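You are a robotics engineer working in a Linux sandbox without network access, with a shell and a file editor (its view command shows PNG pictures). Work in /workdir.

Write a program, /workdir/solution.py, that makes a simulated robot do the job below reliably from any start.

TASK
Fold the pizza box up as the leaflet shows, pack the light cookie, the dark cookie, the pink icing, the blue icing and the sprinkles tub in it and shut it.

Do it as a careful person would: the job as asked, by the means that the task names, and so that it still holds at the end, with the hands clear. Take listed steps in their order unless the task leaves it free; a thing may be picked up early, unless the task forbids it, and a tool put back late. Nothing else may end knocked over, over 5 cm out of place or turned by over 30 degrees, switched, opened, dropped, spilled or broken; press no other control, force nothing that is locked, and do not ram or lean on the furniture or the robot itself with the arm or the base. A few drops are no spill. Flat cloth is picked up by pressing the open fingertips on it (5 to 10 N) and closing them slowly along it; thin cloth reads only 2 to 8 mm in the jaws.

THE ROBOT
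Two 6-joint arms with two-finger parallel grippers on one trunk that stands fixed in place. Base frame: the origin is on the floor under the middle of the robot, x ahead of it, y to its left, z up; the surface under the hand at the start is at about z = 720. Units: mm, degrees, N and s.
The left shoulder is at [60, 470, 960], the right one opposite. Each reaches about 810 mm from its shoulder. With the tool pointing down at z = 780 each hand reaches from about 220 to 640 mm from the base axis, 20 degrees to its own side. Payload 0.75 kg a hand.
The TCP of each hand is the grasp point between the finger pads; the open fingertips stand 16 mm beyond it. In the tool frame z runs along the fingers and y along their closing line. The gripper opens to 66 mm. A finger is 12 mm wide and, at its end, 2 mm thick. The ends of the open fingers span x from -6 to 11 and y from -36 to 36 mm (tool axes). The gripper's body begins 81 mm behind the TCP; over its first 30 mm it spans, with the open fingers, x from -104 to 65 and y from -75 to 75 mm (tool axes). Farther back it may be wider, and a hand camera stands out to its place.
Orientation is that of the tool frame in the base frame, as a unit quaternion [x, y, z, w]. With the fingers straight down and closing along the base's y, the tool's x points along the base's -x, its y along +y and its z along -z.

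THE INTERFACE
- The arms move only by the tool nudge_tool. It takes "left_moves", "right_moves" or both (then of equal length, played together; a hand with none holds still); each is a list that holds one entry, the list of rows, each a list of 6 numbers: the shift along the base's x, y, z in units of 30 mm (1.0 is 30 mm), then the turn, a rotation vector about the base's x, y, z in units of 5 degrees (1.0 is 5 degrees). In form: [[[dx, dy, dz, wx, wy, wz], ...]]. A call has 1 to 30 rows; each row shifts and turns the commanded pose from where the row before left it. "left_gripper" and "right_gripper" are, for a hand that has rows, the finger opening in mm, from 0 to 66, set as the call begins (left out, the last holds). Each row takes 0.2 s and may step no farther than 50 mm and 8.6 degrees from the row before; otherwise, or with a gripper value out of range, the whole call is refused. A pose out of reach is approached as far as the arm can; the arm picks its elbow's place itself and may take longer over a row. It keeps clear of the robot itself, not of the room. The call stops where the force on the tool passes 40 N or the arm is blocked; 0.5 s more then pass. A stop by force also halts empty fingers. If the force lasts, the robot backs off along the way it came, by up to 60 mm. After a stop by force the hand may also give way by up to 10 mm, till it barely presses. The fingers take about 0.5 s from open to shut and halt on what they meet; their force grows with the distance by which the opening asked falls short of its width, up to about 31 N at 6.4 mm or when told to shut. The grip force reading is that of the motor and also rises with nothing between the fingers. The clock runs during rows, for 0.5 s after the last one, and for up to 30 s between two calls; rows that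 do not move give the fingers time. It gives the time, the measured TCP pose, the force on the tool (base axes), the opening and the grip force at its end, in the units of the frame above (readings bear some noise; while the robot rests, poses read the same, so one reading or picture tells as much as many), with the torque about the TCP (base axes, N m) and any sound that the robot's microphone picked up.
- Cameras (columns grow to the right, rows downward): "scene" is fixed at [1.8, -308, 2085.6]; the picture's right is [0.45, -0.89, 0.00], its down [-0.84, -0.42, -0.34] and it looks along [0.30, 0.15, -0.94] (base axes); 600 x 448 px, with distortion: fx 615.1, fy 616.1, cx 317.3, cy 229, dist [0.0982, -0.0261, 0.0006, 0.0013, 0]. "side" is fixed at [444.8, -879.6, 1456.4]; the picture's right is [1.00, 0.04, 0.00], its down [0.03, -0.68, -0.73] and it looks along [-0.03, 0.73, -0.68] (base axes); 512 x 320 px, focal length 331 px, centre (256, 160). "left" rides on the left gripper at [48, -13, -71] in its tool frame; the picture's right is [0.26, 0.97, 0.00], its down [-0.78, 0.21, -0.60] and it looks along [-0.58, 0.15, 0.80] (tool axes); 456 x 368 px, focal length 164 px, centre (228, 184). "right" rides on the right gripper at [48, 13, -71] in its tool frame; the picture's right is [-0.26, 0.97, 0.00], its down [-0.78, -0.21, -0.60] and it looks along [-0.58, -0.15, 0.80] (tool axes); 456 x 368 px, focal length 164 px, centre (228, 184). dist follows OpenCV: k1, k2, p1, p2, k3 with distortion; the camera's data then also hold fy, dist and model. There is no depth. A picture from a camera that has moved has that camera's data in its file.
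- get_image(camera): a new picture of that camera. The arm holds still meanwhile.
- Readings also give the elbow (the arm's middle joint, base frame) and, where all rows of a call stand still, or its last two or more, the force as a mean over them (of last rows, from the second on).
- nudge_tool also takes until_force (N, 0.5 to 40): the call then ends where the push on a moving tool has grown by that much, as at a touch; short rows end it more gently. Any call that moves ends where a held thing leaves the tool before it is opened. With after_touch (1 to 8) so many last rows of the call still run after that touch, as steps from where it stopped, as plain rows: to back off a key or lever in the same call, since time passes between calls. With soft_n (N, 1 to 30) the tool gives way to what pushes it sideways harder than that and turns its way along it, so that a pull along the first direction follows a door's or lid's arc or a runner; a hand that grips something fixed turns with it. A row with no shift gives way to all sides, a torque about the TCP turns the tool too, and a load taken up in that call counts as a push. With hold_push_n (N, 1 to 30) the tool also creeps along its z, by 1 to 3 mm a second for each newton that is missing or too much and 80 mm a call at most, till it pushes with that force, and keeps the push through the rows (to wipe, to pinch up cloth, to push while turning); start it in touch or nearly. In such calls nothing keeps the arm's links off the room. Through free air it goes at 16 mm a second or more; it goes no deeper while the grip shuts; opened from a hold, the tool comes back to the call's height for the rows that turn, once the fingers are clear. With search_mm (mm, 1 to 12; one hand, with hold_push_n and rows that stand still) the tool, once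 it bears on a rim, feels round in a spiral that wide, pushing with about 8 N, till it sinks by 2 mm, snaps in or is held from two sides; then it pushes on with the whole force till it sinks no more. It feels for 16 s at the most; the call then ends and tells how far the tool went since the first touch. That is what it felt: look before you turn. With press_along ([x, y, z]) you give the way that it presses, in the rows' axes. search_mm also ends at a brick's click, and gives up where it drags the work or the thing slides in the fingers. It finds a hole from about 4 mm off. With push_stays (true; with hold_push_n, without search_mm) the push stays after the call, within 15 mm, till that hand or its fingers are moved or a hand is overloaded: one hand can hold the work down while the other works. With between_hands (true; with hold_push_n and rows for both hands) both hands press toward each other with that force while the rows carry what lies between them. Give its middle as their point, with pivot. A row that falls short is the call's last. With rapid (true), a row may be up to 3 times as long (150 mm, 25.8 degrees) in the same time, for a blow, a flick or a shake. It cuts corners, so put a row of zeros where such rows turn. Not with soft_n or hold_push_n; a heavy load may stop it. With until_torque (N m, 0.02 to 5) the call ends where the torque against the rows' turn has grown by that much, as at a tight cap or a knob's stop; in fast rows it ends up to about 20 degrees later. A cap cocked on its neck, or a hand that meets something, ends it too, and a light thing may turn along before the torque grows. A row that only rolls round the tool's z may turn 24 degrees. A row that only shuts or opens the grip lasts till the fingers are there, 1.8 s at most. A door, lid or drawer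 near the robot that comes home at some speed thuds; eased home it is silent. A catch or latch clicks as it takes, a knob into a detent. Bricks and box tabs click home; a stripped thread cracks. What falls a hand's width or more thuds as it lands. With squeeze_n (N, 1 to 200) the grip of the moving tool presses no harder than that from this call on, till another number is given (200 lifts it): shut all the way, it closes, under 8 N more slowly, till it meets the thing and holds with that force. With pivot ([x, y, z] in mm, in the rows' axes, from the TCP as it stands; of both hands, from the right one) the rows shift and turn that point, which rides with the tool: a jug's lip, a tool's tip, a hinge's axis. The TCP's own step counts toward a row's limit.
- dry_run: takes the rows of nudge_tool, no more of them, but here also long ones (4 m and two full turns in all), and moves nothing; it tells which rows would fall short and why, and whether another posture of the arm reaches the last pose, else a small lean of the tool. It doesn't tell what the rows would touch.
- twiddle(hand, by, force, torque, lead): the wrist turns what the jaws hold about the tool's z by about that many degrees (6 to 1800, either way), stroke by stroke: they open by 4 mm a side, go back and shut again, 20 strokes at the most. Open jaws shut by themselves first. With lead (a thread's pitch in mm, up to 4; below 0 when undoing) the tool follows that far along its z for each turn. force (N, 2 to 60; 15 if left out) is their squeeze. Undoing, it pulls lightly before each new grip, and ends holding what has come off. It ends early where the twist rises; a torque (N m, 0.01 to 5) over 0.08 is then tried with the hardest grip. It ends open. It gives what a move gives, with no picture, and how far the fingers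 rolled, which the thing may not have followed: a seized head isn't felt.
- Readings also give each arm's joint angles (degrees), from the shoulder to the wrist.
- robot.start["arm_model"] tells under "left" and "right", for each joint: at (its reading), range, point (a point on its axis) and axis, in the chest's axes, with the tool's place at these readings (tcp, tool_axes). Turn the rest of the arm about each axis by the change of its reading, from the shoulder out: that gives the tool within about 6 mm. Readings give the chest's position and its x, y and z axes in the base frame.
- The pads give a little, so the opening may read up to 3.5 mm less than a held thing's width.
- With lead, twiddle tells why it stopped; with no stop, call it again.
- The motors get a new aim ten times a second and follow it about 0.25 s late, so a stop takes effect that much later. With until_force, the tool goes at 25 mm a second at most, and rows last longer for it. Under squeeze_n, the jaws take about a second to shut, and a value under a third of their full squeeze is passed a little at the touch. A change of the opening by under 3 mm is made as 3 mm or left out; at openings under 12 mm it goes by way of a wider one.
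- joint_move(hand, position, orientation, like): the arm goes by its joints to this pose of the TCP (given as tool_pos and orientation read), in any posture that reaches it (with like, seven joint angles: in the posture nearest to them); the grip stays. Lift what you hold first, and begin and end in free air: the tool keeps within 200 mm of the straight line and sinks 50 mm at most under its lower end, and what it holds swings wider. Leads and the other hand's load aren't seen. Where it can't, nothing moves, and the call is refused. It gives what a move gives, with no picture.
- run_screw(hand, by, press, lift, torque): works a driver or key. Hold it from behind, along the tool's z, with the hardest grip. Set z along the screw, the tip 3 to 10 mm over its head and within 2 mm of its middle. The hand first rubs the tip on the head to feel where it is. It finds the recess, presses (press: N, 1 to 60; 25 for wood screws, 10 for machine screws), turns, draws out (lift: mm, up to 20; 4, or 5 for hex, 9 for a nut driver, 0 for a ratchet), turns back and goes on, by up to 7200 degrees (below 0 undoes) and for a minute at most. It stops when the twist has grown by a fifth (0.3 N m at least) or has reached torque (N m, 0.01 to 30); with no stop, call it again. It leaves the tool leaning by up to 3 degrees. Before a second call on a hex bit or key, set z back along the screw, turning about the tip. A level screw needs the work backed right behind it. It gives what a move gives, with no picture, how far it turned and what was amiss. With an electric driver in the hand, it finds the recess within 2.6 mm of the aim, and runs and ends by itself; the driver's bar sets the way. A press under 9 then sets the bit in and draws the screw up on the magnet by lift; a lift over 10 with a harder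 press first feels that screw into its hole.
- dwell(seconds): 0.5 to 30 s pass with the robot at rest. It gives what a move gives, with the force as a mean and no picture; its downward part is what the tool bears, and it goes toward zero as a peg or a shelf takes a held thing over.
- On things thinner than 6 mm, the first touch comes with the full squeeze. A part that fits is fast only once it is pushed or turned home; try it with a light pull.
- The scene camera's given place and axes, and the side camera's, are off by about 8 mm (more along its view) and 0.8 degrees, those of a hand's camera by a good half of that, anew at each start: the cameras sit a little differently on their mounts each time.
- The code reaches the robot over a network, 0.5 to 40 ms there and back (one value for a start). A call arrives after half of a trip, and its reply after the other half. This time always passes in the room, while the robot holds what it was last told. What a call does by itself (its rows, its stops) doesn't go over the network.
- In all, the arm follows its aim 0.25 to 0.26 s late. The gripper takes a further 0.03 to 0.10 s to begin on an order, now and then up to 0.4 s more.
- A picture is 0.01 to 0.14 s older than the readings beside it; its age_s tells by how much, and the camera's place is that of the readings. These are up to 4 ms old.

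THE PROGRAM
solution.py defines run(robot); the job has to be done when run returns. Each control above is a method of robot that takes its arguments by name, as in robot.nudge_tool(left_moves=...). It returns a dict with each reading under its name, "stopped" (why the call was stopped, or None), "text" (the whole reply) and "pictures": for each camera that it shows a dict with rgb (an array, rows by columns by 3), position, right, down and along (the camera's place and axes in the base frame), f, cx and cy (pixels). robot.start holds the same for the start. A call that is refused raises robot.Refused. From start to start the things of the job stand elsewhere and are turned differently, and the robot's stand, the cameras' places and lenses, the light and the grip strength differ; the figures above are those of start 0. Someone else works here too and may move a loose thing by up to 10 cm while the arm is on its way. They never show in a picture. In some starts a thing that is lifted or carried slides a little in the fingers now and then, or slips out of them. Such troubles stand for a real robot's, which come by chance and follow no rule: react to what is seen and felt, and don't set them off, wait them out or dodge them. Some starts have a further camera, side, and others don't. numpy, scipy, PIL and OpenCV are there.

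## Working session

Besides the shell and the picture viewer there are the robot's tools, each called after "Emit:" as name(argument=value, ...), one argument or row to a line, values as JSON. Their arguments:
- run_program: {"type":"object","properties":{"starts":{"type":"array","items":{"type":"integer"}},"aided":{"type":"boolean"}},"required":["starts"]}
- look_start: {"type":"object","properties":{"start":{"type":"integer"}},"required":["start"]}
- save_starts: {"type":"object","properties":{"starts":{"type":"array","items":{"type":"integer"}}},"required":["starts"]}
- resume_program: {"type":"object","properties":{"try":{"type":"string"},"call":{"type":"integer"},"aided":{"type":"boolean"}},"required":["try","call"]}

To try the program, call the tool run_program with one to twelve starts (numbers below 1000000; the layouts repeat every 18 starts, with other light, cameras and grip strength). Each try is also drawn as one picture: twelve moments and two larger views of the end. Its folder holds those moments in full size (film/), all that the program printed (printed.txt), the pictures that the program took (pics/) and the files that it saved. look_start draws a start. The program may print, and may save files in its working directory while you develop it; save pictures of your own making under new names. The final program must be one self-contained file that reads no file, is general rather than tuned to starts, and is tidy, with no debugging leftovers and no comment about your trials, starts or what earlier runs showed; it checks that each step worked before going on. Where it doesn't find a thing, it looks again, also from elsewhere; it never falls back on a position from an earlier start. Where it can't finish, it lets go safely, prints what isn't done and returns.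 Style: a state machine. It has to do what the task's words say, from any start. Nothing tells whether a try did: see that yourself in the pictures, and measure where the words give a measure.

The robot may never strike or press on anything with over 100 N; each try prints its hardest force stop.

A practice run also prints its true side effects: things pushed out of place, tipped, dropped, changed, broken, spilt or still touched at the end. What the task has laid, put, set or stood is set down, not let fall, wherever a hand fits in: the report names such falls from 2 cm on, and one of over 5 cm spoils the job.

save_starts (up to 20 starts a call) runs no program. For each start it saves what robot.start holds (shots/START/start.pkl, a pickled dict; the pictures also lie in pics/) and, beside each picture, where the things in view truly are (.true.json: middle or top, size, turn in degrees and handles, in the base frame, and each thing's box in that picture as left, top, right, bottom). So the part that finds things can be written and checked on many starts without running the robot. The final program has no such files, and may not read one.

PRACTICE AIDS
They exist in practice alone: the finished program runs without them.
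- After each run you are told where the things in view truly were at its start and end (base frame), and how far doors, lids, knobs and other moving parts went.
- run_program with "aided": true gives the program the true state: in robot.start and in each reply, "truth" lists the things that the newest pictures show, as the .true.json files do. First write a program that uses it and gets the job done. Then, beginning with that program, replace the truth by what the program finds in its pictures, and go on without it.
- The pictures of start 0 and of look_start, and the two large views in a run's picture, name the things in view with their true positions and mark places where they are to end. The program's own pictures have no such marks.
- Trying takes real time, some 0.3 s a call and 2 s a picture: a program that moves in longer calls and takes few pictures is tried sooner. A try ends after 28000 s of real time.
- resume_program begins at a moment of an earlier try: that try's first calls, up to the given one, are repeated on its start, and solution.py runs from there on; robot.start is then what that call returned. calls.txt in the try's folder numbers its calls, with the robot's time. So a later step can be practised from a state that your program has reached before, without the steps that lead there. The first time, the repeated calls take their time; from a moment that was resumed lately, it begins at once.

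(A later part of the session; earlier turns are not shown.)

```bash
cd /workdir && cat src/a_geometry.py src/b_arm.py
```

```text
"""Fold a pizza box from its flat blank, pack five things from the tray into it and shut it.

The robot first calibrates its arms and cameras on the flat blank. From then on a hinged model of
the card is fitted to the pictures after every action, and a state machine picks the next action
from what it sees. Units are mm, degrees, N and s.
"""
from collections import Counter, namedtuple
from contextlib import suppress

import cv2
import numpy as np
from scipy.spatial.transform import Rotation


# ---------------------------------------------------------------------------------------- geometry

X, Y, Z = np.eye(3)
TABLE = 720.
DOWN = np.diag([-1., 1., -1.])


class Trouble(Exception):
    """An action went otherwise than planned."""


class Unreachable(Trouble):
    """An action can't be done with the work where it lies."""


class Slipped(Trouble):
    """What the fingers held has left them."""


def vec(*values):
    return np.array(values, float)


def unit(v):
    return v / np.linalg.norm(v, axis=-1, keepdims=True)


def cos_sin(angle):
    return np.cos(np.radians(angle)), np.sin(np.radians(angle))


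def turn(v):
    """The rotation matrix of a rotation vector."""
    return cv2.Rodrigues(np.radians(v))[0]


def turn_of(R):
    """The rotation vector of a rotation matrix."""
    return np.degrees(Rotation.from_matrix(R).as_rotvec())


def tool_axes(closing, pointing):
    """The orientation of a hand whose fingers point and close along these directions."""
    z = unit(pointing)
    y = unit(closing - z * (closing @ z))
    return np.c_[np.cross(y, z), y, z]


def slide(direction):
    """The twist of a shift by one millimetre."""
    return np.r_[direction, 0, 0, 0]


def spin(axis, point):
    """The twist of a turn by one degree about an axis through a point."""
    return np.radians(np.r_[np.cross(point, axis), axis])


def freedoms(R, point):
    """The six twists along and about the axes of a frame."""
    return [slide(axis) for axis in R.T] + [spin(axis, point) for axis in R.T]


# ---------------------------------------------------------------------------------------- the arms
# A pose is (the point between the fingertips, the tool's axes). An arm's fault is the errors of its
# six joints' zeros, then the shift and the turn of its foot.

SHOULDER = {'left': vec(60, 470, 960), 'right': vec(60, -470, 960)}
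JOINT_SIGN = {'left': vec(-1, 1, 1, -1, 1, -1), 'right': np.ones(6)}
UPPER_ARM, FOREARM, HAND = vec(59.62, 0, 299.98), 300., 199.8
TIP = vec(4, 0, 16)
FAULTLESS = np.zeros(12)
FLANGE = np.array([[0, 0, 1], [0, 1, 0], [-1, 0, 0.]])
LOWEST, HIGHEST = vec(-170, -100, 5, -170, 12, -172), vec(170, 67, 170, 170, 123, 172)
HULL = vec((0, 33, 0, 20), (0, -33, 0, 20), (-4, 70, -106, 22), (-4, -70, -106, 22), (-94, 0, -111, 35),
           (51, 0, -101, 32), (-4, 0, -146, 45), (-4, 0, -216, 40))     # balls round the hand: x, y, z, radius
HEADROOM = {'left': 20, 'right': -14}               # of the hand's body over the table; the left works over the tray
SAG = vec(0, .15, .13, .45, .45, 0)                 # degrees per N m of gravity
GIVE = vec(.35, .1, .11, .35, .5, 2.)               # degrees per N m of push
FRICTION = vec(.18, .45, .55, .22, .3, .25)         # degrees by which a moving joint trails


def links(hand, q, fault=FAULTLESS):
    """The pose at these joint readings, a point on each joint's axis, and the axes."""
    q, shoulder = q + fault[:6], SHOULDER[hand] + fault[6:9]
    waist = turn(fault[9:]) @ turn(q[0] * Z)
    upper = waist @ turn(q[1] * Y)
    fore = upper @ turn((q[2] - 90) * Y)
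    rolled = fore @ turn(q[3] * X)
    flange = rolled @ turn(q[4] * Y) @ turn(q[5] * X)
    elbow = shoulder + upper @ UPPER_ARM
    wrist = elbow + FOREARM * fore[:, 0]
    R = flange @ FLANGE
    return ((wrist + R @ (TIP + HAND * Z), R), np.array([shoulder] * 2 + [elbow] + [wrist] * 3),
            np.array([waist[:, 2], upper[:, 1], fore[:, 1], fore[:, 0], rolled[:, 1], flange[:, 0]]))


def joints_for(hand, pose, fault):
    """The joint readings that give a pose, or None where it is out of reach."""
    foot = turn(fault[9:]).T
    R = foot @ pose[1]
    wrist = foot @ (pose[0] - SHOULDER[hand] - fault[6:9]) - R @ (TIP + HAND * Z)
    out, span, upper = np.hypot(*wrist[:2]), np.linalg.norm(wrist), np.linalg.norm(UPPER_ARM)
    if not 100 < span < upper + FOREARM:
        return None
    rise = np.arctan2(wrist[2], out) + np.arccos((upper ** 2 + span ** 2 - FOREARM ** 2) / (2 * upper * span))
    waist, shoulder, pitch = np.degrees([np.arctan2(wrist[1], wrist[0]), np.arctan2(UPPER_ARM[2], UPPER_ARM[0]) - rise,
                                         np.arctan2(upper * np.sin(rise) - wrist[2], out - upper * np.cos(rise))])
    M = (turn(waist * Z) @ turn(pitch * Y)).T @ R @ FLANGE.T
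    bends = np.arctan2(M[1, 0], -M[2, 0]), np.arccos(np.clip(M[0, 0], -1, 1)), np.arctan2(M[0, 1], M[0, 2])
    return vec(waist, shoulder, pitch + 90 - shoulder, *np.degrees(bends)) - fault[:6]


def weight_torques(hand, q):
    """What the arm's own weight puts on each joint, in N m."""
    (_, R), points, axes = links(hand, q)
    shoulder, elbow, wrist = points[1:4]
    masses = ((.8, .3 * shoulder + .7 * elbow), (.8, .65 * elbow + .35 * wrist), (.32, .15 * elbow + .85 * wrist),
              (.41, wrist + 50 * R[:, 2]), (.45, wrist + 110 * R[:, 2] - 12 * R[:, 0]))
    torques = np.zeros(6)
    for last, (mass, centre) in enumerate(masses, 2):
        torques[:last] += (np.cross(centre - points[:last], -9.81e-3 * mass * Z) * axes[:last]).sum(1)
    return torques


def hull(pose):
    """The middles of the balls that enclose the hand."""
    return pose[0] + HULL[:, :3] @ pose[1].T


def shifted(pose, shift):
    return pose[0] + shift, pose[1]


def drawn_back(pose, distance):
    """The pose moved back along the fingers."""
    return shifted(pose, -distance * pose[1][:, 2])


def blend(first, last, share):
    """The pose that lies this share of the way between two."""
    return first[0] + share * (last[0] - first[0]), turn(share * turn_of(last[1] @ first[1].T)) @ first[1]


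def between(first, last, count):
    return [blend(first, last, share) for share in np.linspace(0, 1, count)]


class Arm:
    """Moves one hand, making up for its joints' zero errors, their sag and their friction."""

    def __init__(self, robot, hand, fault):
        self.robot, self.hand, self.fault, self.reading = robot, hand, fault, robot.start
        self.longer, self.clicks = 0., 0
        self.resume()

    def resume(self):
        """Takes the arm's measured posture as its aim."""
        self.q, self.way, self.trim, self.push = self.joints, np.zeros(6), np.zeros(6), np.zeros(3)
        self.command = links(self.hand, self.feed())[0]

    @property
    def joints(self):
        return np.delete(self.reading[self.hand + '_joint angles'], 2) * JOINT_SIGN[self.hand]

    @property
    def gap(self):
        return self.reading[self.hand + '_finger_gap']

    @property
    def pose(self):
        return self.pose_at(self.joints)

    @property
    def aim(self):
        return self.pose_at(self.q)

    def pose_at(self, q):
        return drawn_back(links(self.hand, q, self.fault)[0], -self.longer)

    def joints_at(self, pose):
        return joints_for(self.hand, drawn_back(pose, self.longer), self.fault)

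    def margin(self, pose):
        """How far a pose is from the joints' limits and from the robot's frame; below 0 it can't be had."""
        q = self.joints_at(pose)
        if q is None:
            return -99.
        x, y, z = hull(pose).T
        too_low = TABLE + HEADROOM[self.hand] - (z - HULL[:, 3])[2:].min()
        if too_low > 0:
            return -too_low / 2
        beam = np.hypot(np.maximum(x - 150, 0), np.maximum(z - 833, 0)) - 30
        pedestal = np.hypot(x - 60, y - SHOULDER[self.hand][1]) - 110
        trunk = np.hypot(np.maximum(x - 120, 0), np.maximum(abs(y) - 80, 0)) - 30
        return min((q - LOWEST).min(), (HIGHEST - q).min(), (np.array([beam, pedestal, trunk]) - HULL[:, 3]).min() / 2)

    def easiest(self, plan, styles, allowed=lambda poses: True, least=1, enough=22):
        """The style for which the arm best reaches all the poses of plan(*style), and those poses."""
        best = None
        for style in styles:
            poses = plan(*style)
            if all(self.margin(pose) > least for pose in poses) and allowed(poses):
                best, least = (style, poses), min(map(self.margin, poses))
                if least > enough:
                    break
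        if best is None:
            raise Unreachable(f'the {self.hand} hand finds no way to reach the work')
        return best

    def solve(self, pose):
        if self.margin(pose) < -3:
            raise Trouble(f'the {self.hand} hand cannot reach {pose[0].round()}')
        return self.joints_at(pose)

    def feed(self):
        """The joint angles to ask for so that the arm comes to rest at its aim, with its push."""
        (tip, _), points, axes = links(self.hand, self.q)
        weight = weight_torques(self.hand, self.q)
        friction = FRICTION + vec(0, .085 * abs(weight[1]), 0, 0, 0, 0)
        push = np.cross(axes, tip - points) @ self.push / 1000
        return self.q - SAG * weight + friction * self.way + GIVE * push + self.trim

    def note(self, reading):
        self.reading = reading
        self.clicks += sum(line.count('click') for line in reading['text'].splitlines() if line.startswith('heard'))
        if reading['stopped']:
            self.resume()
            if 'left the tool' in reading['stopped']:
                raise Slipped(f'the {self.hand} hand has lost its hold')
            raise Trouble(f'the {self.hand} hand was stopped')

    def jump(self, pose):
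        """Goes through free air by the joints."""
        q = self.solve(pose)
        self.q, self.way, self.trim, self.push = q, np.sign(q - self.joints), np.zeros(6), np.zeros(3)
        asked = self.feed()
        tip, R = self.command = links(self.hand, asked)[0]
        self.note(self.robot.joint_move(
            hand=self.hand, position=(tip - R @ TIP).tolist(), orientation=Rotation.from_matrix(R).as_quat().tolist(),
            like=np.insert(asked * JOINT_SIGN[self.hand], 2, 0).tolist()))

    def rows(self):
        """The rows that lead from the last command to the present aim."""
        (tip, R), (last_tip, last_R) = links(self.hand, self.feed())[0], self.command
        shift, swing = tip - last_tip - (R - last_R) @ TIP, turn_of(R @ last_R.T)
        count = int(max(np.linalg.norm(shift) / 49, np.linalg.norm(swing) / 8.5)) + 1
        self.command = tip, R
        return [(np.r_[shift / 30, swing / 5] / count).tolist()] * count

    def send(self, rows, gap=None, squeeze=200):
        grip = {} if gap is None else {self.hand + '_gripper': float(gap), 'squeeze_n': squeeze}
        for k in range(0, len(rows), 30):
            self.note(self.robot.nudge_tool(**{self.hand + '_moves': [rows[k:k + 30]]}, **grip))

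    def follow(self, poses, push=None, gap=None):
        """Goes through the poses, while its push (N, a vector) changes evenly to the one given."""
        postures = [self.solve(pose) for pose in poses]
        pushes = np.linspace(self.push, self.push if push is None else push, len(poses) + 1)[1:]
        rows = []
        for q, self.push in zip(postures, pushes):
            self.q, self.way = q, np.clip(self.way + (q - self.q) / .05, -1, 1)
            rows += self.rows()
        self.send(rows, gap)

    def line(self, pose, step=25, swing=6, **more):
        """Goes straight to a pose and slows down at the end."""
        here = self.aim
        count = int(max(np.linalg.norm(pose[0] - here[0]) / step, np.linalg.norm(turn_of(pose[1] @ here[1].T)) / swing)) + 1
        shares = np.r_[1:count, count - .35, count - .08, count] / count if count > 1 else [1]
        self.follow([blend(here, pose, share) for share in shares], **more)

    def shift(self, shift, **more):
        self.line(shifted(self.aim, shift), **more)

    def press(self, push):
        self.follow([self.aim], push)

    def bear(self, push):
        """Keeps up a push by following the work as it yields."""
        way, pose, sunk = unit(push), self.aim, 0.
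        for _ in range(2):
            self.follow([shifted(pose, sunk * way)], push)
            sunk = np.clip(sunk + (self.pose[0] - self.aim[0]) @ way, 0, 9)

    def grip(self, gap, rows=2, squeeze=200):
        self.send([[0.] * 6] * rows, gap, squeeze)

    def hold(self, seconds):
        self.note(self.robot.dwell(seconds=seconds))

    def settle(self):
        """Works off what the joints still lack of their aim."""
        for _ in range(3):
            miss = self.q - self.joints
            off = abs(miss) > .12 * vec(1, 1, 1, 2, 2, 4)
            if not off.any():
                return
            self.trim += np.where(off & (np.sign(miss) == np.sign(self.way)), .8 * miss, 0)
            self.way = np.where(off, np.sign(miss), self.way)
            self.send(self.rows())
```

```bash
cd /workdir && cat src/f_folding.py
```

```text
# ---------------------------------------------------------------------------------------- folding
# A crease keeps about two thirds of an angle at which it has been held, so each is bent well past its aim.

SET_TIME = 8
FLIPS = (1, -1)
LOCKED = {'front': 90, 'ridge': 84, 'inner': 96, ('ear', NEAR, FRONT): 90, ('ear', FAR, FRONT): 90}
SPRUNG = [{'front': 52, 'ridge': 45, 'inner': 65, ('ear', NEAR, FRONT): 88, ('ear', FAR, FRONT): 88},
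          {'front': 52, 'ridge': 57, 'inner': 25}]


def styles(*tilts):
    return [(tilt, flip) for tilt in tilts for flip in FLIPS]


def kept(angle):
    """Where a crease comes to rest after it was held at this angle."""
    return .645 * (angle - 12)


def stroke(crease, style):
    """The poses that turn a side wall about its crease, held across its width."""
    return [crease.hand(crease.at(23, -1, lean), lean, *style) for lean in range(1, 47, 3)]


class Folder(Bench):
    """The right hand's work on the card. Each action starts from what was last seen."""

    def __init__(self, robot):
        super().__init__(robot)
        self.strokes, self.firm, self.tabs, self.level = Counter(), set(), 0, False

    def moved(self, pose, place, share=1):
        """Where a pose that is fixed to the card goes as the card is carried to a place (x, y, yaw)."""
        shift = share * (place - self.box.values[:3])
        R = turn(shift[2] * Z)
        return self.box.middle + shift * (1, 1, 0) + R @ (pose[0] - self.box.middle), R @ pose[1]

    def carry(self, place):
        shift = place - self.box.values[:3]
        count = int(max(np.hypot(*shift[:2]) / 15, abs(shift[2]) / 3)) + 2
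        self.right.follow([self.moved(self.right.aim, place, (k + 1) / count) for k in range(count)])
        self.box = self.box.placed(*place)

    def move_blank(self, place):
        """Slides the flat blank under the open fingertips, by the end that is farther from where it belongs."""
        def plan(y, heading, lean):
            pose = self.box.at(0, y, 2), turn(heading * Z) @ turn(lean * Y) @ DOWN
            return [shifted(pose, 50 * Z), pose, self.moved(pose, place, .5), shifted(self.moved(pose, place), 50 * Z)]

        arm, goal = self.right, self.box.placed(*place)
        ends = sorted((y for y in (-80, 0, 120, 240) if self.box.at(0, y, 0)[0] > 290),
                      key=lambda y: -np.linalg.norm(goal.at(0, y, 0) - self.box.at(0, y, 0)))
        _, (above, on, *_) = arm.easiest(plan, [(y, heading, lean) for y in ends[:1] or [-120]
                                                for lean in (0, -20) for heading in (0, 45, -45)])
        self.approach(arm, above, 66)
        arm.line(on, step=15)
        arm.bear(-15 * Z)
        self.carry(place)
        arm.shift(50 * Z, push=0 * Z)

    def move_box(self, place):
        """Slides the box by a side wall."""
        def plan(along, lean, side, *style):
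            crease = self.box.crease(('side', side), along)
            pose = crease.hand(crease.at(1 + 30 * cos_sin(self.box['side', side])[0], 20), lean, *style)
            return [drawn_back(pose, 60), pose, drawn_back(self.moved(pose, place), 60), self.moved(pose, place)]

        arm = self.right
        walls = [side for side in (FAR, NEAR) if self.box['side', side] > 70]
        grips = [(along, lean, side, *style) for along, lean in ((0, 0), (-55, 0), (0, 14), (-55, 14))
                 for style in styles(0, 15, -15) for side in walls]
        _, (above, grip, out, _) = arm.easiest(plan, grips, lambda poses: min(map(self.body_room, poses[:2])) > 0, enough=8)
        self.approach(arm, above, 30)
        arm.line(grip)
        self.take_card()
        self.carry(place)
        arm.grip(30)
        arm.line(out)

    def move_card(self, place):
        with suppress(Unreachable):
            return self.move_box(place)
        if self.box['front'] > 80:
            raise Unreachable('the right hand finds no wall to slide the box by')
        self.move_blank(place)

    def take_card(self):
        """Shuts the right hand on the faces of the card."""
        self.right.grip(0, rows=3)
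        if not 1 < self.right.gap < 7:
            raise Trouble('the fingers missed the card')

    def set_on(self, crease, style, middle, push):
        """Brings the open fingertips down astride a side wall or an ear."""
        arm = self.right
        arm.line(crease.hand(crease.at(middle, 7), -2, *style))
        arm.settle()
        arm.line(crease.hand(crease.at(middle, 0), -2, *style), push=-push * Z)

    def start_side(self, side):
        """Levers a flat side wall up a little by its front ear, gripped across its width.

        One fingertip slides over the card into the slit beside the ear. It sticks there, so in the end it is
        prised out while the other one holds the ear down.
        """
        arm, crease = self.right, self.box.crease(('side', side), -118)

        def plan(*style):
            return [crease.hand(crease.at(23, up), lean, *style) for up, lean in ((55, -2), (-1.5, 0), (4, -12))] + stroke(crease, style)

        style, (above, on, heel, *bend) = arm.easiest(plan, styles(10, -10))
        self.approach(arm, above, 60)
        self.expect(*({('side', side): rest} for rest in (18, 0, 30)))
        self.set_on(crease, style, 23.5, 6)
        with suppress(Slipped):
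            arm.grip(34, squeeze=12)
            for push in np.arange(4.5, -4, -1.5):
                if arm.gap > 43:
                    arm.follow([arm.aim] * 3, push=-push * Z)
            if 36 < arm.gap < 46:
                arm.line(on, push=-7 * Z)
                arm.grip(0, rows=3)
                arm.follow(bend, push=-2 * Z)
                arm.hold(SET_TIME)
                self.strokes[side] += 1
        arm.grip(47)
        with suppress(Slipped):
            arm.grip(26)
        if arm.gap > 28:
            arm.grip(47)
        arm.line(heel, push=-4 * Z)
        arm.line(above, push=0 * Z)

    def lift_side(self, side):
        """Levers a raised side wall up farther, squeezed between its edge and the corner of its crease."""
        arm, crease, angle = self.right, self.box.crease(('side', side)), self.box['side', side]
        middle = 23.5 * cos_sin(angle)[0]

        def plan(*style):
            return [crease.hand(crease.at(middle, up), -2, *style) for up in (60, 0)] + stroke(crease, style)

        style, (above, _, *bend) = arm.easiest(plan, styles(0, 12, -12, 22, -22))
        self.approach(arm, above, 66)
        self.expect(*({('side', side): rest} for rest in (44 if angle < 33 else 75, 75, 44, angle)))
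        self.set_on(crease, style, middle, 9)
        with suppress(Slipped):
            arm.grip(0, rows=3, squeeze=12)
        with suppress(Slipped):
            arm.follow(bend, push=-6 * Z, gap=0 if arm.gap < 25 else None)
            arm.hold(SET_TIME)
            arm.follow(bend[:2:-1], push=0 * Z)
        arm.grip(50)
        arm.line(above)

    def stand_side(self, side):
        """Takes a side wall that nearly stands by its top and bends it hard inward."""
        arm, crease, angle = self.right, self.box.crease(('side', side)), self.box['side', side]
        tip = crease.at(34, 0, angle)
        aside = ((tip - crease.at(0, 34, -12)) @ crease.out) * crease.out

        def plan(*style):
            around = crease.hand(tip, -12, *style)
            return [shifted(around, 55 * Z), around] + [crease.hand(crease.at(0, 34, lean) + aside, lean, *style)
                                                        for lean in np.linspace(-12, 56, 14)]

        _, (above, around, *bend) = arm.easiest(plan, styles(0, 12, -12, 22, -22))
        self.approach(arm, above, 30)
        self.expect(*({('side', side): rest, ('ear', side, FRONT): ears, ('ear', side, BACK): ears}
                      for rest, ears in ((87, -10), (83, 0))))
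        arm.line(around)
        arm.line(bend[0], gap=0)
        self.take_card()
        arm.follow(bend[1:], push=-9 * Z)
        arm.hold(SET_TIME + 2)
        self.firm.add(side)
        arm.follow(bend[:1:-1], push=0 * Z)
        arm.grip(30, rows=3)
        arm.shift(60 * Z)

    def fold_ear(self, side, end):
        """Turns an ear in. The hand lifts that end of the box a little, so that the far end bears on the table and stays put."""
        arm, name = self.right, ('ear', side, end)
        crease = Crease(self.box.at(side * HALF_WIDTH, end * 93.3, 26), end * self.box.axes[:, 1], -side * self.box.axes[:, 0])
        start, top = self.box[name] if self.box[name] > 15 else min(self.box[name], -8), 153

        def pose(angle, flip, raised=1):
            lean = (np.interp(angle, (0, 15, 60), (0, .03, .05)) * crease.ray(angle)
                    + np.interp(angle, (15, 45), (0, .08)) * crease.out)
            return (crease.at(44, 0, angle) + raised * (2 if angle < 14 else 5) * Z,
                    tool_axes(flip * crease.ray(angle + 90), raised * lean - Z))

        def sweep(first, last, flip):
            return [pose(angle, flip) for angle in np.linspace(first, last, int(abs(last - first) / 6) + 2)]

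        (flip,), (grip, *bend) = arm.easiest(lambda flip: [pose(start, flip, 0)] + sweep(start, top, flip), [(1,), (-1,)])
        self.approach(arm, shifted(grip, 55 * Z), 30)
        arm.line(grip)
        self.take_card()
        self.expect({('side', side): self.box['side', side], name: kept(top)})
        for k in range(0, len(bend), 7):
            arm.follow(bend[k:k + 7])
            if abs(self.strayed()[2]) > 16:
                raise Trouble('the box turns with its ear')
        arm.hold(SET_TIME)
        arm.follow(sweep(top, kept(top) + 6, flip))
        arm.grip(30)
        arm.shift(60 * Z)

    def tip_over(self, end):
        """Starts the front or back crease by tipping the box over it, held by an ear."""
        arm, name = self.right, 'back' if end == BACK else 'front'

        def plan(side, *style):
            crease = self.box.crease(name, side * 60)
            return [crease.hand(crease.at(-3.2, 19, lean), lean, *style) for lean in np.linspace(0, -50, 14)]

        arm_styles = [(side, *style) for side in (NEAR, FAR) for style in styles(0, 12, -12)]
        _, poses = arm.easiest(plan, arm_styles)
        self.approach(arm, shifted(poses[0], 60 * Z), 30)
        arm.line(poses[0])
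        self.take_card()
        self.expect({name: 20 if end == BACK else 25})
        arm.press(-9 * Z)
        arm.follow(poses)
        arm.hold(SET_TIME)
        arm.follow(poses[::-1])
        arm.grip(20)
        arm.shift(70 * Z, push=0 * Z)

    def raise_front(self):
        """Slides the fingers along the half-raised front flap and stands it up."""
        arm, crease = self.right, self.box.crease('front')

        def plan(*style):
            grip = crease.hand(crease.at(29, 19), -55, *style)
            outside = shifted(grip, 75 * (crease.ray(self.box['front'] + 2) - (grip[1][:, 2] @ crease.axis) * crease.axis))
            bend = [crease.hand(crease.at(0, 33, lean), lean, *style) for lean in np.linspace(-55, 0, 14)]
            return [drawn_back(bend[4], 80), outside, grip] + bend

        _, (away, outside, grip, *bend) = arm.easiest(plan, styles(0, 12, -12, 22, -22, 30, -30))
        self.approach(arm, outside, 40)
        arm.line(grip)
        self.take_card()
        self.expect({'front': 51})
        arm.follow(bend, push=-3 * Z)
        arm.hold(SET_TIME)
        arm.follow(bend[:3:-1], push=0 * Z)
        arm.grip(20)
        arm.line(away)

    def inner_wall(self, front, ridge, inner, out, off=0):
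        """A point of the inner front wall with the creases at these angles, and off its outer face."""
        crease = self.box.with_angles({'front': front, 'ridge': ridge}).crease('inner')
        return crease.at(out, -off, inner)

    def roll_front(self):
        """Bends the front flap's upper half over into the box."""
        arm, crease = self.right, self.box.crease('front')
        start = vec(self.box['front'], self.box['ridge'], self.box['inner'])

        def held(share, *style):
            angles = start + (vec(90, 32.5, 32.5) - start) * share
            return crease.hand(self.inner_wall(*angles, 32) - 15 * share * crease.out, angles.sum() - 90, *style)

        def bent(fold, lean, gap, tilt, flip):
            tip, R = crease.hand(self.inner_wall(90, fold / 2, fold / 2, 32, 1.5) - 15 * crease.out, lean, tilt, flip)
            return tip - flip * R[:, 1] * gap / 2, R

        def plan(*style):
            poses = [held(share, *style) for share in np.linspace(0, 1, 28)]
            return [drawn_back(poses[0], 45)] + poses

        style, (outside, *bend) = arm.easiest(plan, styles(0, 12, -12, 22, -22, 30, -30))
        self.approach(arm, outside, 34)
        arm.line(bend[0])
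        self.take_card()
        self.expect({'front': 52, 'ridge': 58, 'inner': 18})
        arm.follow(bend[1:7], push=-9 * Z)
        arm.follow(bend[7:])
        for fold, lean, gap in ((75, 60, 10), (88, 55, 17), (100, 48, 24), (112, 40, 30), (125, 30, 30), (138, 22, 30),
                                (150, 15, 30)):
            arm.line(bent(fold, lean, gap, *style), swing=3, push=-6 * Z, gap=gap)
        arm.hold(SET_TIME)
        arm.follow([bent(fold, 15, 30, *style) for fold in np.linspace(150, 90, 7)], push=0 * Z)
        arm.shift(50 * Z)

    def astride(self, angles, out, lean, gap, tilt, flip):
        """The pose with one fingertip on the inner front wall and the other outside the box."""
        tip, R = self.box.crease('front').hand(self.inner_wall(*angles, out, HALF_THICKNESS), lean, tilt, flip)
        return tip + flip * R[:, 1] * gap / 2, R

    def lock_front(self):
        """Stands the front wall up by its rolled top and squeezes the inner wall down against it."""
        arm, crease = self.right, self.box.crease('front')
        start = vec(self.box['front'], self.box['ridge'], self.box['inner'])

        def plan(*style):
            return [self.astride(start + (vec(90, 95, 15) - start) * k, 35, 15 * k - 20, 64, *style)
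                    for k in np.linspace(0, 1, 16)]

        style, poses = arm.easiest(plan, styles(0, 12, -12))
        self.approach(arm, shifted(poses[0], 45 * Z + 8 * crease.out), 64)
        self.expect(*SPRUNG)
        arm.line(poses[0])
        arm.follow(poses[1:6], push=-5 * Z)
        arm.follow(poses[6:])
        arm.clicks, held_up = 0, 0.
        for inner in (20, 29, 38, 46, 54, 62, 70, 78, 78, 78, 78):
            gap = (crease.origin - self.inner_wall(90, 92, inner, 38, HALF_THICKNESS)) @ crease.out + HALF_THICKNESS
            pose = self.astride((90, 92, inner), 38, 0, gap, *style)
            with suppress(Slipped):
                arm.line(shifted(pose, held_up * Z), push=-4 * Z, gap=gap)
            held_up = max(0, arm.pose[0][2] - pose[0][2] - 5)
            if inner == 78 and not held_up:
                break
        self.rock_tabs()

    def seat_tabs(self):
        """Takes the front wall again when it stands with only one tab home."""
        arm, crease = self.right, self.box.crease('front')
        _, (above, around) = arm.easiest(lambda *style: [crease.hand(crease.at(-3.3, z), 0, *style) for z in (75, 13)],
                                         styles(0, 12, -12))
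        self.approach(arm, above, 44)
        self.expect(LOCKED, *SPRUNG)
        arm.line(around)
        arm.clicks = 0
        self.rock_tabs()

    def work_down(self, tip, R):
        """Squeezes and rocks an inner wall that an ear holds up until it gives, then slides down along it."""
        arm, crease = self.right, self.box.crease('front')
        for lean in (0, 6, 12, 16, 8, 16, 8, 16, 8, 16):
            with suppress(Slipped):
                arm.line((tip, turn(lean * crease.axis) @ R), swing=3, push=-10 * Z, gap=0)
            if arm.gap < 11:
                break
        if 5 < arm.gap < 11:
            arm.line((tip, R), push=0 * Z)
            arm.grip(14)
            arm.line((crease.at(-3.3, 11), R), step=6)

    def rock_tabs(self):
        """Shuts the fingers on the doubled front wall and rocks it until both tabs have clicked."""
        arm, crease = self.right, self.box.crease('front')

        def middle():
            return arm.pose[0] + ((crease.origin - arm.pose[0]) @ crease.out - 3.3) * crease.out

        R = arm.pose[1]
        if arm.pose[0][2] > TABLE + 28:
            self.work_down(middle(), R)
        tip = middle()
        for rise in (1, 3, 5, 8):
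            with suppress(Slipped):
                arm.line((tip + rise * Z, R), push=0 * Z, gap=0)
            arm.grip(0)
            if arm.gap < 11:
                break
        tip = arm.pose[0]
        for lean in (3, 6, 9, 12, 15, 6, -4, 6, 12, 18):
            if self.tabs + arm.clicks < 2 and arm.gap > 5:
                arm.line((tip, turn(lean * crease.axis) @ R), swing=3, push=-5 * Z)
        self.tabs += arm.clicks
        if self.tabs:
            self.expect(LOCKED, *SPRUNG * (self.tabs < 2))
        arm.grip(40)
        arm.line((tip + 55 * Z, R), push=0 * Z)

    def level_ridge(self):
        """Presses the front wall's ridge down level."""
        arm, crease = self.right, self.box.crease('front')
        _, (above, on) = arm.easiest(lambda *style: [crease.hand(crease.at(-3, z), 0, *style) for z in (85, 50)], styles(0))
        self.approach(arm, above, 0)
        arm.line(on, step=12)
        arm.press(-16 * Z)
        arm.line(above, push=0 * Z)
        self.box, self.level = self.box.with_angles(LOCKED), True
        self.expect({})

    def fold_wing(self, side):
        """Lifts the lid by the front end of a wing and twists that wing over, while the left hand holds the box."""
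        arm, name, slope = self.right, ('wing', side), self.box.slope
        start, top, level, steep = self.box[name], 160, max(slope, 27), 55

        def pose(slope, angle, slant, flip, back=0):
            box = self.box.sloped(slope)
            crease, along = box.crease(name, 292), box.crease('flap').out
            cos, sin = cos_sin(slant)
            return (crease.at(32, 0, angle) + back * along,
                    tool_axes(flip * crease.ray(angle + 90), -cos * along - sin * crease.ray(angle)))

        def plan(*style):
            lifted = pose(level, start, *style)
            return ([pose(level, kept(top), *style, 60), (pose(slope, start, *style, 55)[0], lifted[1]),
                     (pose(slope, start, *style)[0], lifted[1]), lifted]
                    + [pose(angle, start, *style) for angle in np.linspace(level, steep, 7)]
                    + [pose(steep, angle, *style) for angle in np.linspace(start, top, 25)])

        style, (away, outside, around, lifted, *bend) = arm.easiest(plan, styles(30, 34, 38))
        self.pin()
        self.approach(arm, outside, 34)
        arm.line(around)
        arm.line(lifted if start < 45 else around, gap=8)
        self.take_card()
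        self.expect({'back': 17, 'lid': -2, 'flap': -10, name: 90}, {'back': 27})
        arm.follow(bend[:7], push=-4 * self.box.sloped(steep).crease('flap').out)
        arm.follow(bend[7:])
        arm.hold(SET_TIME + 2)
        arm.follow([pose(steep + (level - steep) * k, top + (kept(top) - top) * k, *style) for k in np.linspace(0, 1, 12)], push=0 * Z)
        arm.grip(30)
        arm.line(away)
        self.unpin()

    def fold_flap(self):
        """Bends the lid's flap only so far that it stays springy, for its spring holds the lid shut."""
        arm, top = self.right, 118
        first = vec(self.box['back'], self.box['lid'], max(self.box['flap'], 0) + 4)
        bent, last = vec(min(self.box.slope, 20) - 4, 0, top), vec(*first[:2], kept(top))

        def pose(angles, flip):
            crease = self.box.with_angles(dict(zip(('back', 'lid'), angles))).crease('flap')
            return crease.hand(crease.at(24, 0, angles[2]), angles[2] - 90, 0, flip)

        def plan(flip):
            bend = [pose(angles, flip) for angles in np.linspace(first, bent, 20)]
            return [drawn_back(pose(last, flip), 60), drawn_back(bend[0], 50)] + bend

        (flip,), (away, outside, *bend) = arm.easiest(plan, [(1,), (-1,)])
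        self.pin()
        self.approach(arm, outside, 50)
        arm.line(bend[0])
        self.take_card()
        self.expect({'back': first[0], 'lid': first[1], 'flap': 68})
        arm.follow(bend[1:])
        arm.hold(SET_TIME + 2)
        arm.follow([pose(angles, flip) for angles in np.linspace(bent, last, 14)])
        arm.grip(36)
        arm.line(away)
        self.unpin()
```

```bash
cd /workdir && cat src/c_card.py src/e_bench.py
```

```text
# ---------------------------------------------------------------------------------------- the card

NEAR, FAR = 1, -1       # the box's two sides, along its x axis
BACK, FRONT = 1, -1     # its two ends, along its y axis
HALF_THICKNESS = 1.5
WALL, LID = 48.2, 182.3
HALF_WIDTH = 91.5
SIDES = [('side', NEAR), ('side', FAR)]
EARS = [('ear', side, end) for end in (FRONT, BACK) for side in (NEAR, FAR)]
CHAINS = ['front', 'ridge', 'inner'], ['back', 'lid']


def blank_parts():
    """name: (parent, point on the crease, direction away from the parent, outline) on the flat blank."""
    def whole(*half):
        return list(half) + [(-x, y) for x, y in half[::-1]]

    def handed(side, *outline):
        return [(side * x, y) for x, y in outline][::side]

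    parts = {
        'base': (None, (0, 0), (0, 0), whole((91.5, -96.5), (91.5, 96.5))),
        'front': ('base', (0, -96.5), (0, -1), whole((91.5, -144.7), (91.5, -96.5))),
        'ridge': ('front', (0, -144.7), (0, -1), whole((88, -151.3), (91.5, -144.7))),
        'inner': ('ridge', (0, -151.3), (0, -1),
                  whole((33, -199), (33, -202), (66, -202), (66, -199), (86, -199), (88, -151.3))),
        'back': ('base', (0, 96.5), (0, 1), whole((91.5, 96.5), (91.5, 144.7))),
        'lid': ('back', (0, 144.7), (0, 1), whole((86.6, 144.7), (86.6, 327))),
        'flap': ('lid', (0, 327), (0, 1), whole((80, 327), (68, 368))),
    }
    for side in (NEAR, FAR):
        parts['side', side] = ('base', (side * 91.5, 0), (side, 0),
                               handed(side, (91.5, -93.3), (139.5, -93.3), (139.5, 93.3), (91.5, 93.3)))
        parts['ear', side, FRONT] = (('side', side), (0, -93.3), (0, -1),
                                     handed(side, (94.5, -93.3), (94.5, -155), (126, -155), (137, -137), (137, -93.3)))
        parts['ear', side, BACK] = (('side', side), (0, 93.3), (0, 1),
                                    handed(side, (137, 93.3), (137, 131), (126, 149), (94.5, 149), (94.5, 93.3)))
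        parts['wing', side] = ('lid', (side * 86.6, 0), (side, 0),
                               handed(side, (86.6, 149), (100, 158), (113, 173), (125, 195), (125, 306), (86.6, 320)))
    return parts


class Blank:
    """The flat blank: its parts, a map of them, and points along their cut edges and creases."""
    CORNER = vec(-150, -215)

    def __init__(self):
        parts = blank_parts()
        self.names = list(parts)
        self.parent = [self.names.index(p[0] or 'base') for p in parts.values()]
        self.crease = np.array([(*p[1], 0) for p in parts.values()], float)
        self.axis = np.cross([(*p[2], 0) for p in parts.values()], Z)
        self.carries = np.eye(len(parts), dtype=bool)
        for k in range(len(parts) - 1, 0, -1):
            self.carries[self.parent[k]] |= self.carries[k]
        self.map = np.full((600, 300), -1, np.int16)
        for k, (*_, outline) in enumerate(parts.values()):
            cv2.fillPoly(self.map, [np.round(outline - self.CORNER).astype(np.int32)], k)
        marks = []
        for k, (*_, outline) in enumerate(parts.values()):
            for a, b in zip(np.array(outline), np.roll(outline, -1, 0)):
                length, along = np.linalg.norm(b - a), unit(b - a)
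                out = vec(along[1], -along[0])
                for s in np.linspace(3, length - 3, int(length / 5.5)) if length > 11 else ():
                    beside = self.part_at(a + s * along + 1.8 * out)
                    in_slit = abs(a[0]) == abs(b[0]) == 94.5
                    if not in_slit and (beside < 0 or (k and beside == self.parent[k])):
                        marks.append((*(a + s * along), 0, *along, 0, k, beside >= 0))
        marks = np.array(marks)
        self.point, self.along = marks[:, :3], marks[:, 3:6]
        self.part, self.fold = marks[:, 6].astype(int), marks[:, 7] > 0

    def part_at(self, points):
        cell = np.clip(np.round(points - self.CORNER), 0, (299, 599)).astype(int)
        return self.map[cell[..., 1], cell[..., 0]]


BLANK = Blank()


class Crease:
    """A crease: a point on it, the way its part points when flat, and the way that it folds."""

    def __init__(self, origin, out, up):
        self.origin, self.out, self.up, self.axis = origin, out, up, np.cross(out, up)

    def ray(self, angle):
        cos, sin = cos_sin(angle)
        return cos * self.out + sin * self.up

    def at(self, out, up, angle=0):
        """A point that turns with the part: so far along it, and so far off its inner face."""
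        return self.origin + out * self.ray(angle) + up * self.ray(angle + 90)

    def hand(self, tip, lean, tilt=0, flip=1):
        """A pose closing across the crease: leaning about it, tilted along it, and either way round."""
        return tip, turn(tilt * self.ray(lean)) @ tool_axes(flip * self.ray(lean), -self.ray(lean + 90))


class Box:
    """Where the card lies (x, y, yaw) and how far each of its creases is folded."""

    def __init__(self, values):
        self.values = np.array(values, float)
        self.middle, self.yaw = vec(*self.values[:2], TABLE), self.values[2]
        self.axes = turn(self.yaw * Z)
        R, origin = [self.axes], [self.middle + HALF_THICKNESS * Z]
        for parent, crease, axis, angle in zip(BLANK.parent[1:], BLANK.crease[1:], BLANK.axis[1:], self.values[3:]):
            R.append(R[parent] @ turn(angle * axis))
            origin.append(origin[parent] + (R[parent] - R[-1]) @ crease)
        self.R, self.origin = np.array(R), np.array(origin)

    @property
    def slope(self):
        """How steeply the back wall and the lid rise together."""
        return self['back'] + self['lid'] * LID / (LID + WALL)

    @property
    def can_rest(self):
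        """Whether the card could stay like this: only what is locked in keeps a tight fold."""
        fold = self['ridge'] + self['inner']
        return (fold > 150 if self['front'] > 72 else fold < 122) and (self['lid'] > 72) == (self['back'] > 72)

    @staticmethod
    def flat(x, y, yaw):
        return Box(np.r_[x, y, yaw, np.zeros(len(BLANK.names) - 1)])

    @staticmethod
    def index(name):
        return BLANK.names.index(name) + 2

    def __getitem__(self, name):
        return self.values[self.index(name)]

    def with_angles(self, angles):
        values = self.values.copy()
        for name, angle in angles.items():
            values[self.index(name)] = angle
        return Box(values)

    def sloped(self, slope):
        return self.with_angles({'back': slope, 'lid': 0})

    def placed(self, x, y, yaw):
        return Box(np.r_[x, y, yaw, self.values[3:]])

    def at(self, *point):
        """A point given in the box's frame, whose origin is on the table under the base's middle."""
        return self.middle + self.axes @ vec(*point)

    def crease(self, name, along=0):
        """A part's crease, with its origin at this place along it (as on the flat blank)."""
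        k = BLANK.names.index(name)
        R, origin = self.R[BLANK.parent[k]], self.origin[BLANK.parent[k]]
        return Crease(origin + R @ (BLANK.crease[k] + along * abs(BLANK.axis[k])), R @ np.cross(Z, BLANK.axis[k]), R[:, 2])

    def points(self):
        """Points along all of its edges."""
        return self.origin[BLANK.part] + np.einsum('nij,nj->ni', self.R[BLANK.part], BLANK.point)

    def twists(self):
        """How the card moves with each of the values."""
        creases = [spin(R @ axis, origin + R @ crease)
                   for R, origin, axis, crease in zip(self.R, self.origin, BLANK.axis, BLANK.crease)]
        return np.array([slide(X), slide(Y), spin(Z, self.middle)] + creases[1:])

    def slots_behind(self, points, eye):
        """Which of the points the eye sees against the dark slots in the base."""
        floor = points + (points - eye) * (points[:, 2:] - self.origin[0, 2]) / np.maximum(eye[2] - points[:, 2:], 1)
        x, y, _ = ((floor - self.middle) @ self.axes).T
        return (abs(abs(x) - 49.5) < 19) & (abs(y + 89.5) < 4.5)

    def hides(self, points, eye):
        """Which of the points some part of the card hides from the eye."""
        near = (points[None] - self.origin[:, None]) @ self.R
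        far = (eye - self.origin)[:, None] @ self.R
        crosses = (near[..., 2] * far[..., 2] < 0) & (abs(near[..., 2]) > 2)
        share = near[..., 2:] / np.where(crosses[..., None], near[..., 2:] - far[..., 2:], 1)
        hit = BLANK.part_at((near + share * (far - near))[..., :2])
        return (crosses & (hit == np.arange(len(self.R))[:, None])).any(0)


# ---------------------------------------------------------------------------------------- looking and getting about

PARKED = {'left': (vec(350, 330, 985), DOWN), 'right': (vec(400, -680, 950), DOWN)}


def gazing(target, R, distance):
    """The pose from which the hand's camera sees a target, clear of the fingers, at this distance."""
    return target - R @ (vec(44, 0, -87) + distance * unit(vec(-.15, 0, 1))), R


class Bench:
    """The two arms, the cameras and what is known of the card."""

    def __init__(self, robot):
        self.robot, self.rig = robot, Rig(robot.start)
        self.left, self.right = (Arm(robot, hand, self.rig.values[Rig.FAULT[hand]]) for hand in ('left', 'right'))
        self.box = Box.flat(400, -250, 180)
        self.stale, self.unsure, self.outcomes, self.trust = False, [], [{}], 99
        self.troubles, self.tray = 0, None

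    def view(self, camera):
        arm = {'left': self.left, 'right': self.right}.get(camera)
        if arm:
            arm.grip(66, rows=1)
        return View(self.rig, camera, self.robot.get_image(camera=camera)['pictures'][camera], arm and arm.joints)

    def room(self, pose):
        """How far the hand would be from the card and from whatever is low on the table."""
        balls = hull(pose)
        to_card = np.linalg.norm(balls[:, None] - self.box.points(), axis=2).min(1)
        return (np.minimum(to_card, balls[:, 2] - TABLE - 25) - HULL[:, 3]).min()

    def body_room(self, pose):
        """How far the hand's body, without its fingers, would be from the card."""
        return (np.linalg.norm(hull(pose)[2:, None] - self.box.points(), axis=2).min(1) - HULL[2:, 3]).min()

    def travel(self, arm, pose):
        """Takes an empty hand to a pose in free air, over the top of the card."""
        here = arm.aim
        needed = min(20, self.room(here) - 3, self.room(pose) - 3)
        for rise, fall in sorted(grid(*[np.arange(0, 161, 40)] * 2), key=sum):
            start, end = shifted(here, rise * Z), shifted(pose, fall * Z)
            if min(arm.margin(start) + 99 * (rise == 0), arm.margin(end)) < -3:
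                continue
            way = np.linspace(arm.joints_at(start) if rise else arm.q, arm.joints_at(end), 16)
            if min(self.room(arm.pose_at(q)) for q in way) > needed:
                break
        else:
            raise Trouble(f'the {arm.hand} hand finds no free way')
        if rise:
            arm.line(start, step=45)
        try:
            arm.jump(end)
        except self.robot.Refused:
            for q in way[3::4]:
                arm.jump(arm.pose_at(q))
        if fall:
            arm.line(pose, step=45)

    def park(self, arm):
        self.travel(arm, PARKED[arm.hand])

    def stations(self, arm, count):
        """A short tour of widely different postures from which the hand's camera sees the flat blank."""
        poses = []
        for y, distance, heading, tilt, way in grid((-130, 60, 250), (200, 290), np.arange(0, 360, 45), (0, 25, 45),
                                                    np.arange(0, 360, 60)):
            pose = gazing(self.box.at(0, y, 0), turn(tilt * vec(*cos_sin(way), 0)) @ turn(heading * Z) @ DOWN, distance)
            if arm.margin(pose) > 10 and self.room(pose) > 40 and (hull(pose)[:, 0] + HULL[:, 3]).max() < 600:
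                poses.append(pose)
        q = np.array([arm.joints_at(pose) for pose in poses]) * vec(3, 2, 2, 1, 2, .7)
        chosen = [np.linalg.norm(q - q.mean(0), axis=1).argmin()]
        while len(chosen) < count:
            chosen.append(np.linalg.norm(q[:, None] - q[chosen], axis=2).min(1).argmax())
        tour = [chosen.pop(0)]
        while chosen:
            tour.append(chosen.pop(np.linalg.norm(q[chosen] - q[tour[-1]], axis=1).argmin()))
        return [poses[k] for k in tour]

    def feel_fingers(self):
        """Finds the right hand's true length by touching the blank, away from the shoulder, where the arm yields enough."""
        def plan(x, y, heading):
            return [(vec(x, y, TABLE + z), turn(heading * Z) @ DOWN) for z in (70, 12)]

        arm, heights = self.right, []
        arm.grip(0)
        places = np.array([self.box.at(x, y, 0)[:2] for x, y in grid((0, 60, -60), (-120, -40, 40, 120, 220))])
        places = places[places[:, 0] > 290]
        for reach in (430, 370):
            order = abs(np.linalg.norm(places - SHOULDER[arm.hand][:2], axis=1) - reach).argsort()
            _, (above, near) = arm.easiest(plan, [(*places[k], heading) for k in order[:3] for heading in (0, 45, -45)])
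            self.travel(arm, above)
            arm.line(near)
            for depth in (11, 13, 15, 17):
                arm.line(shifted(near, -depth * Z), step=5)
                if arm.pose[0][2] > arm.aim[0][2] + 4:
                    break
            heights.append(arm.pose[0][2] - TABLE - 2 * HALF_THICKNESS)
            arm.line(above)
        arm.longer += np.mean(heights)
        self.stale = True

    def look(self):
        """Finds the card anew; where creases have been worked on, the right hand's camera looks from two ends."""
        arm, views = self.right, []
        lid_work = any(BLANK.carries[BLANK.names.index('back'), BLANK.names.index(name)] for name in self.unsure)
        x = 50 * np.mean([name[1] for name in self.unsure if isinstance(name, tuple)] or [0])
        y = 170 if lid_work and self.box.slope < 70 else 0
        for tilt in ((30, -30), (15, -38), (38, -15))[self.troubles % 3] if self.unsure else ():
            def plan(lean, heading):
                R = turn(tilt * self.box.axes[:, 0]) @ turn((self.box.yaw + 180 + heading) * Z) @ turn(lean * Y) @ DOWN
                return [gazing(self.box.at(x, y, 25 + y / 4), R, 270)]
            self.travel(arm, arm.easiest(plan, grid((0, -15, 15), (0, 25, -25)), enough=10)[1][0])
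            views.append(self.view('right'))
        self.park(arm)
        views.insert(0, self.view('scene'))
        guesses = np.unique([self.box.with_angles(angles).values for angles in [{}] + self.outcomes * bool(self.unsure)], axis=0)
        box = max((track(Box(guess), views, self.unsure, self.trust) for guess in guesses), key=lambda box: support(box, views))
        if agreement(box, views) < .5:
            self.unsure = BLANK.names[1:]
            raise Trouble('the card is not to be seen as expected')
        self.box, self.stale, self.unsure = box, False, []

    def expect(self, *outcomes):
        """Notes how an action on some creases should leave them, and how else it may turn out."""
        self.box, self.outcomes = self.box.with_angles(outcomes[0]), list(outcomes)
        self.doubt(99)

    def doubt(self, trust=6):
        """Has the next look go into the creases that were last worked on, with this much trust in their outcome."""
        self.unsure = [name for name in BLANK.names if name in self.outcomes[0] or name in self.unsure]
        self.stale, self.trust = True, trust

    def strayed(self):
        """How far the scene shows the card from where it is taken to be, in x, y and yaw."""
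        return (track(self.box, [self.view('scene')]).values - self.box.values)[:3]

    def approach(self, arm, pose, gap):
        """Goes to the pose from which an action begins, and makes sure that the card has not been moved."""
        arm.grip(gap, rows=1)
        self.travel(arm, pose)
        self.stale = True
        if np.linalg.norm(self.strayed() * (1, 1, 2)) > 5:
            raise Trouble('the card has been moved')

    def pin(self):
        """The left hand holds the box down by the ridge of its front wall."""
        def plan(pitch, roll, x, heading):
            pointing = self.box.axes @ turn(heading * Z) @ vec(0, *cos_sin(-pitch))
            on = self.box.at(x, -92, 50), tool_axes(np.cross(pointing, Z), pointing) @ turn(roll * Z)
            return [shifted(on, 45 * Z), on]

        arm = self.left
        _, (above, on) = arm.easiest(plan, grid((52, 45), (0, 90, -90), (0, 30, 60), (10, -10, 30, -30)))
        self.approach(arm, above, 0)
        arm.line(on, step=15)
        arm.press(-10 * Z)

    def unpin(self):
        self.left.shift(45 * Z, push=0 * Z)
        self.park(self.left)
```

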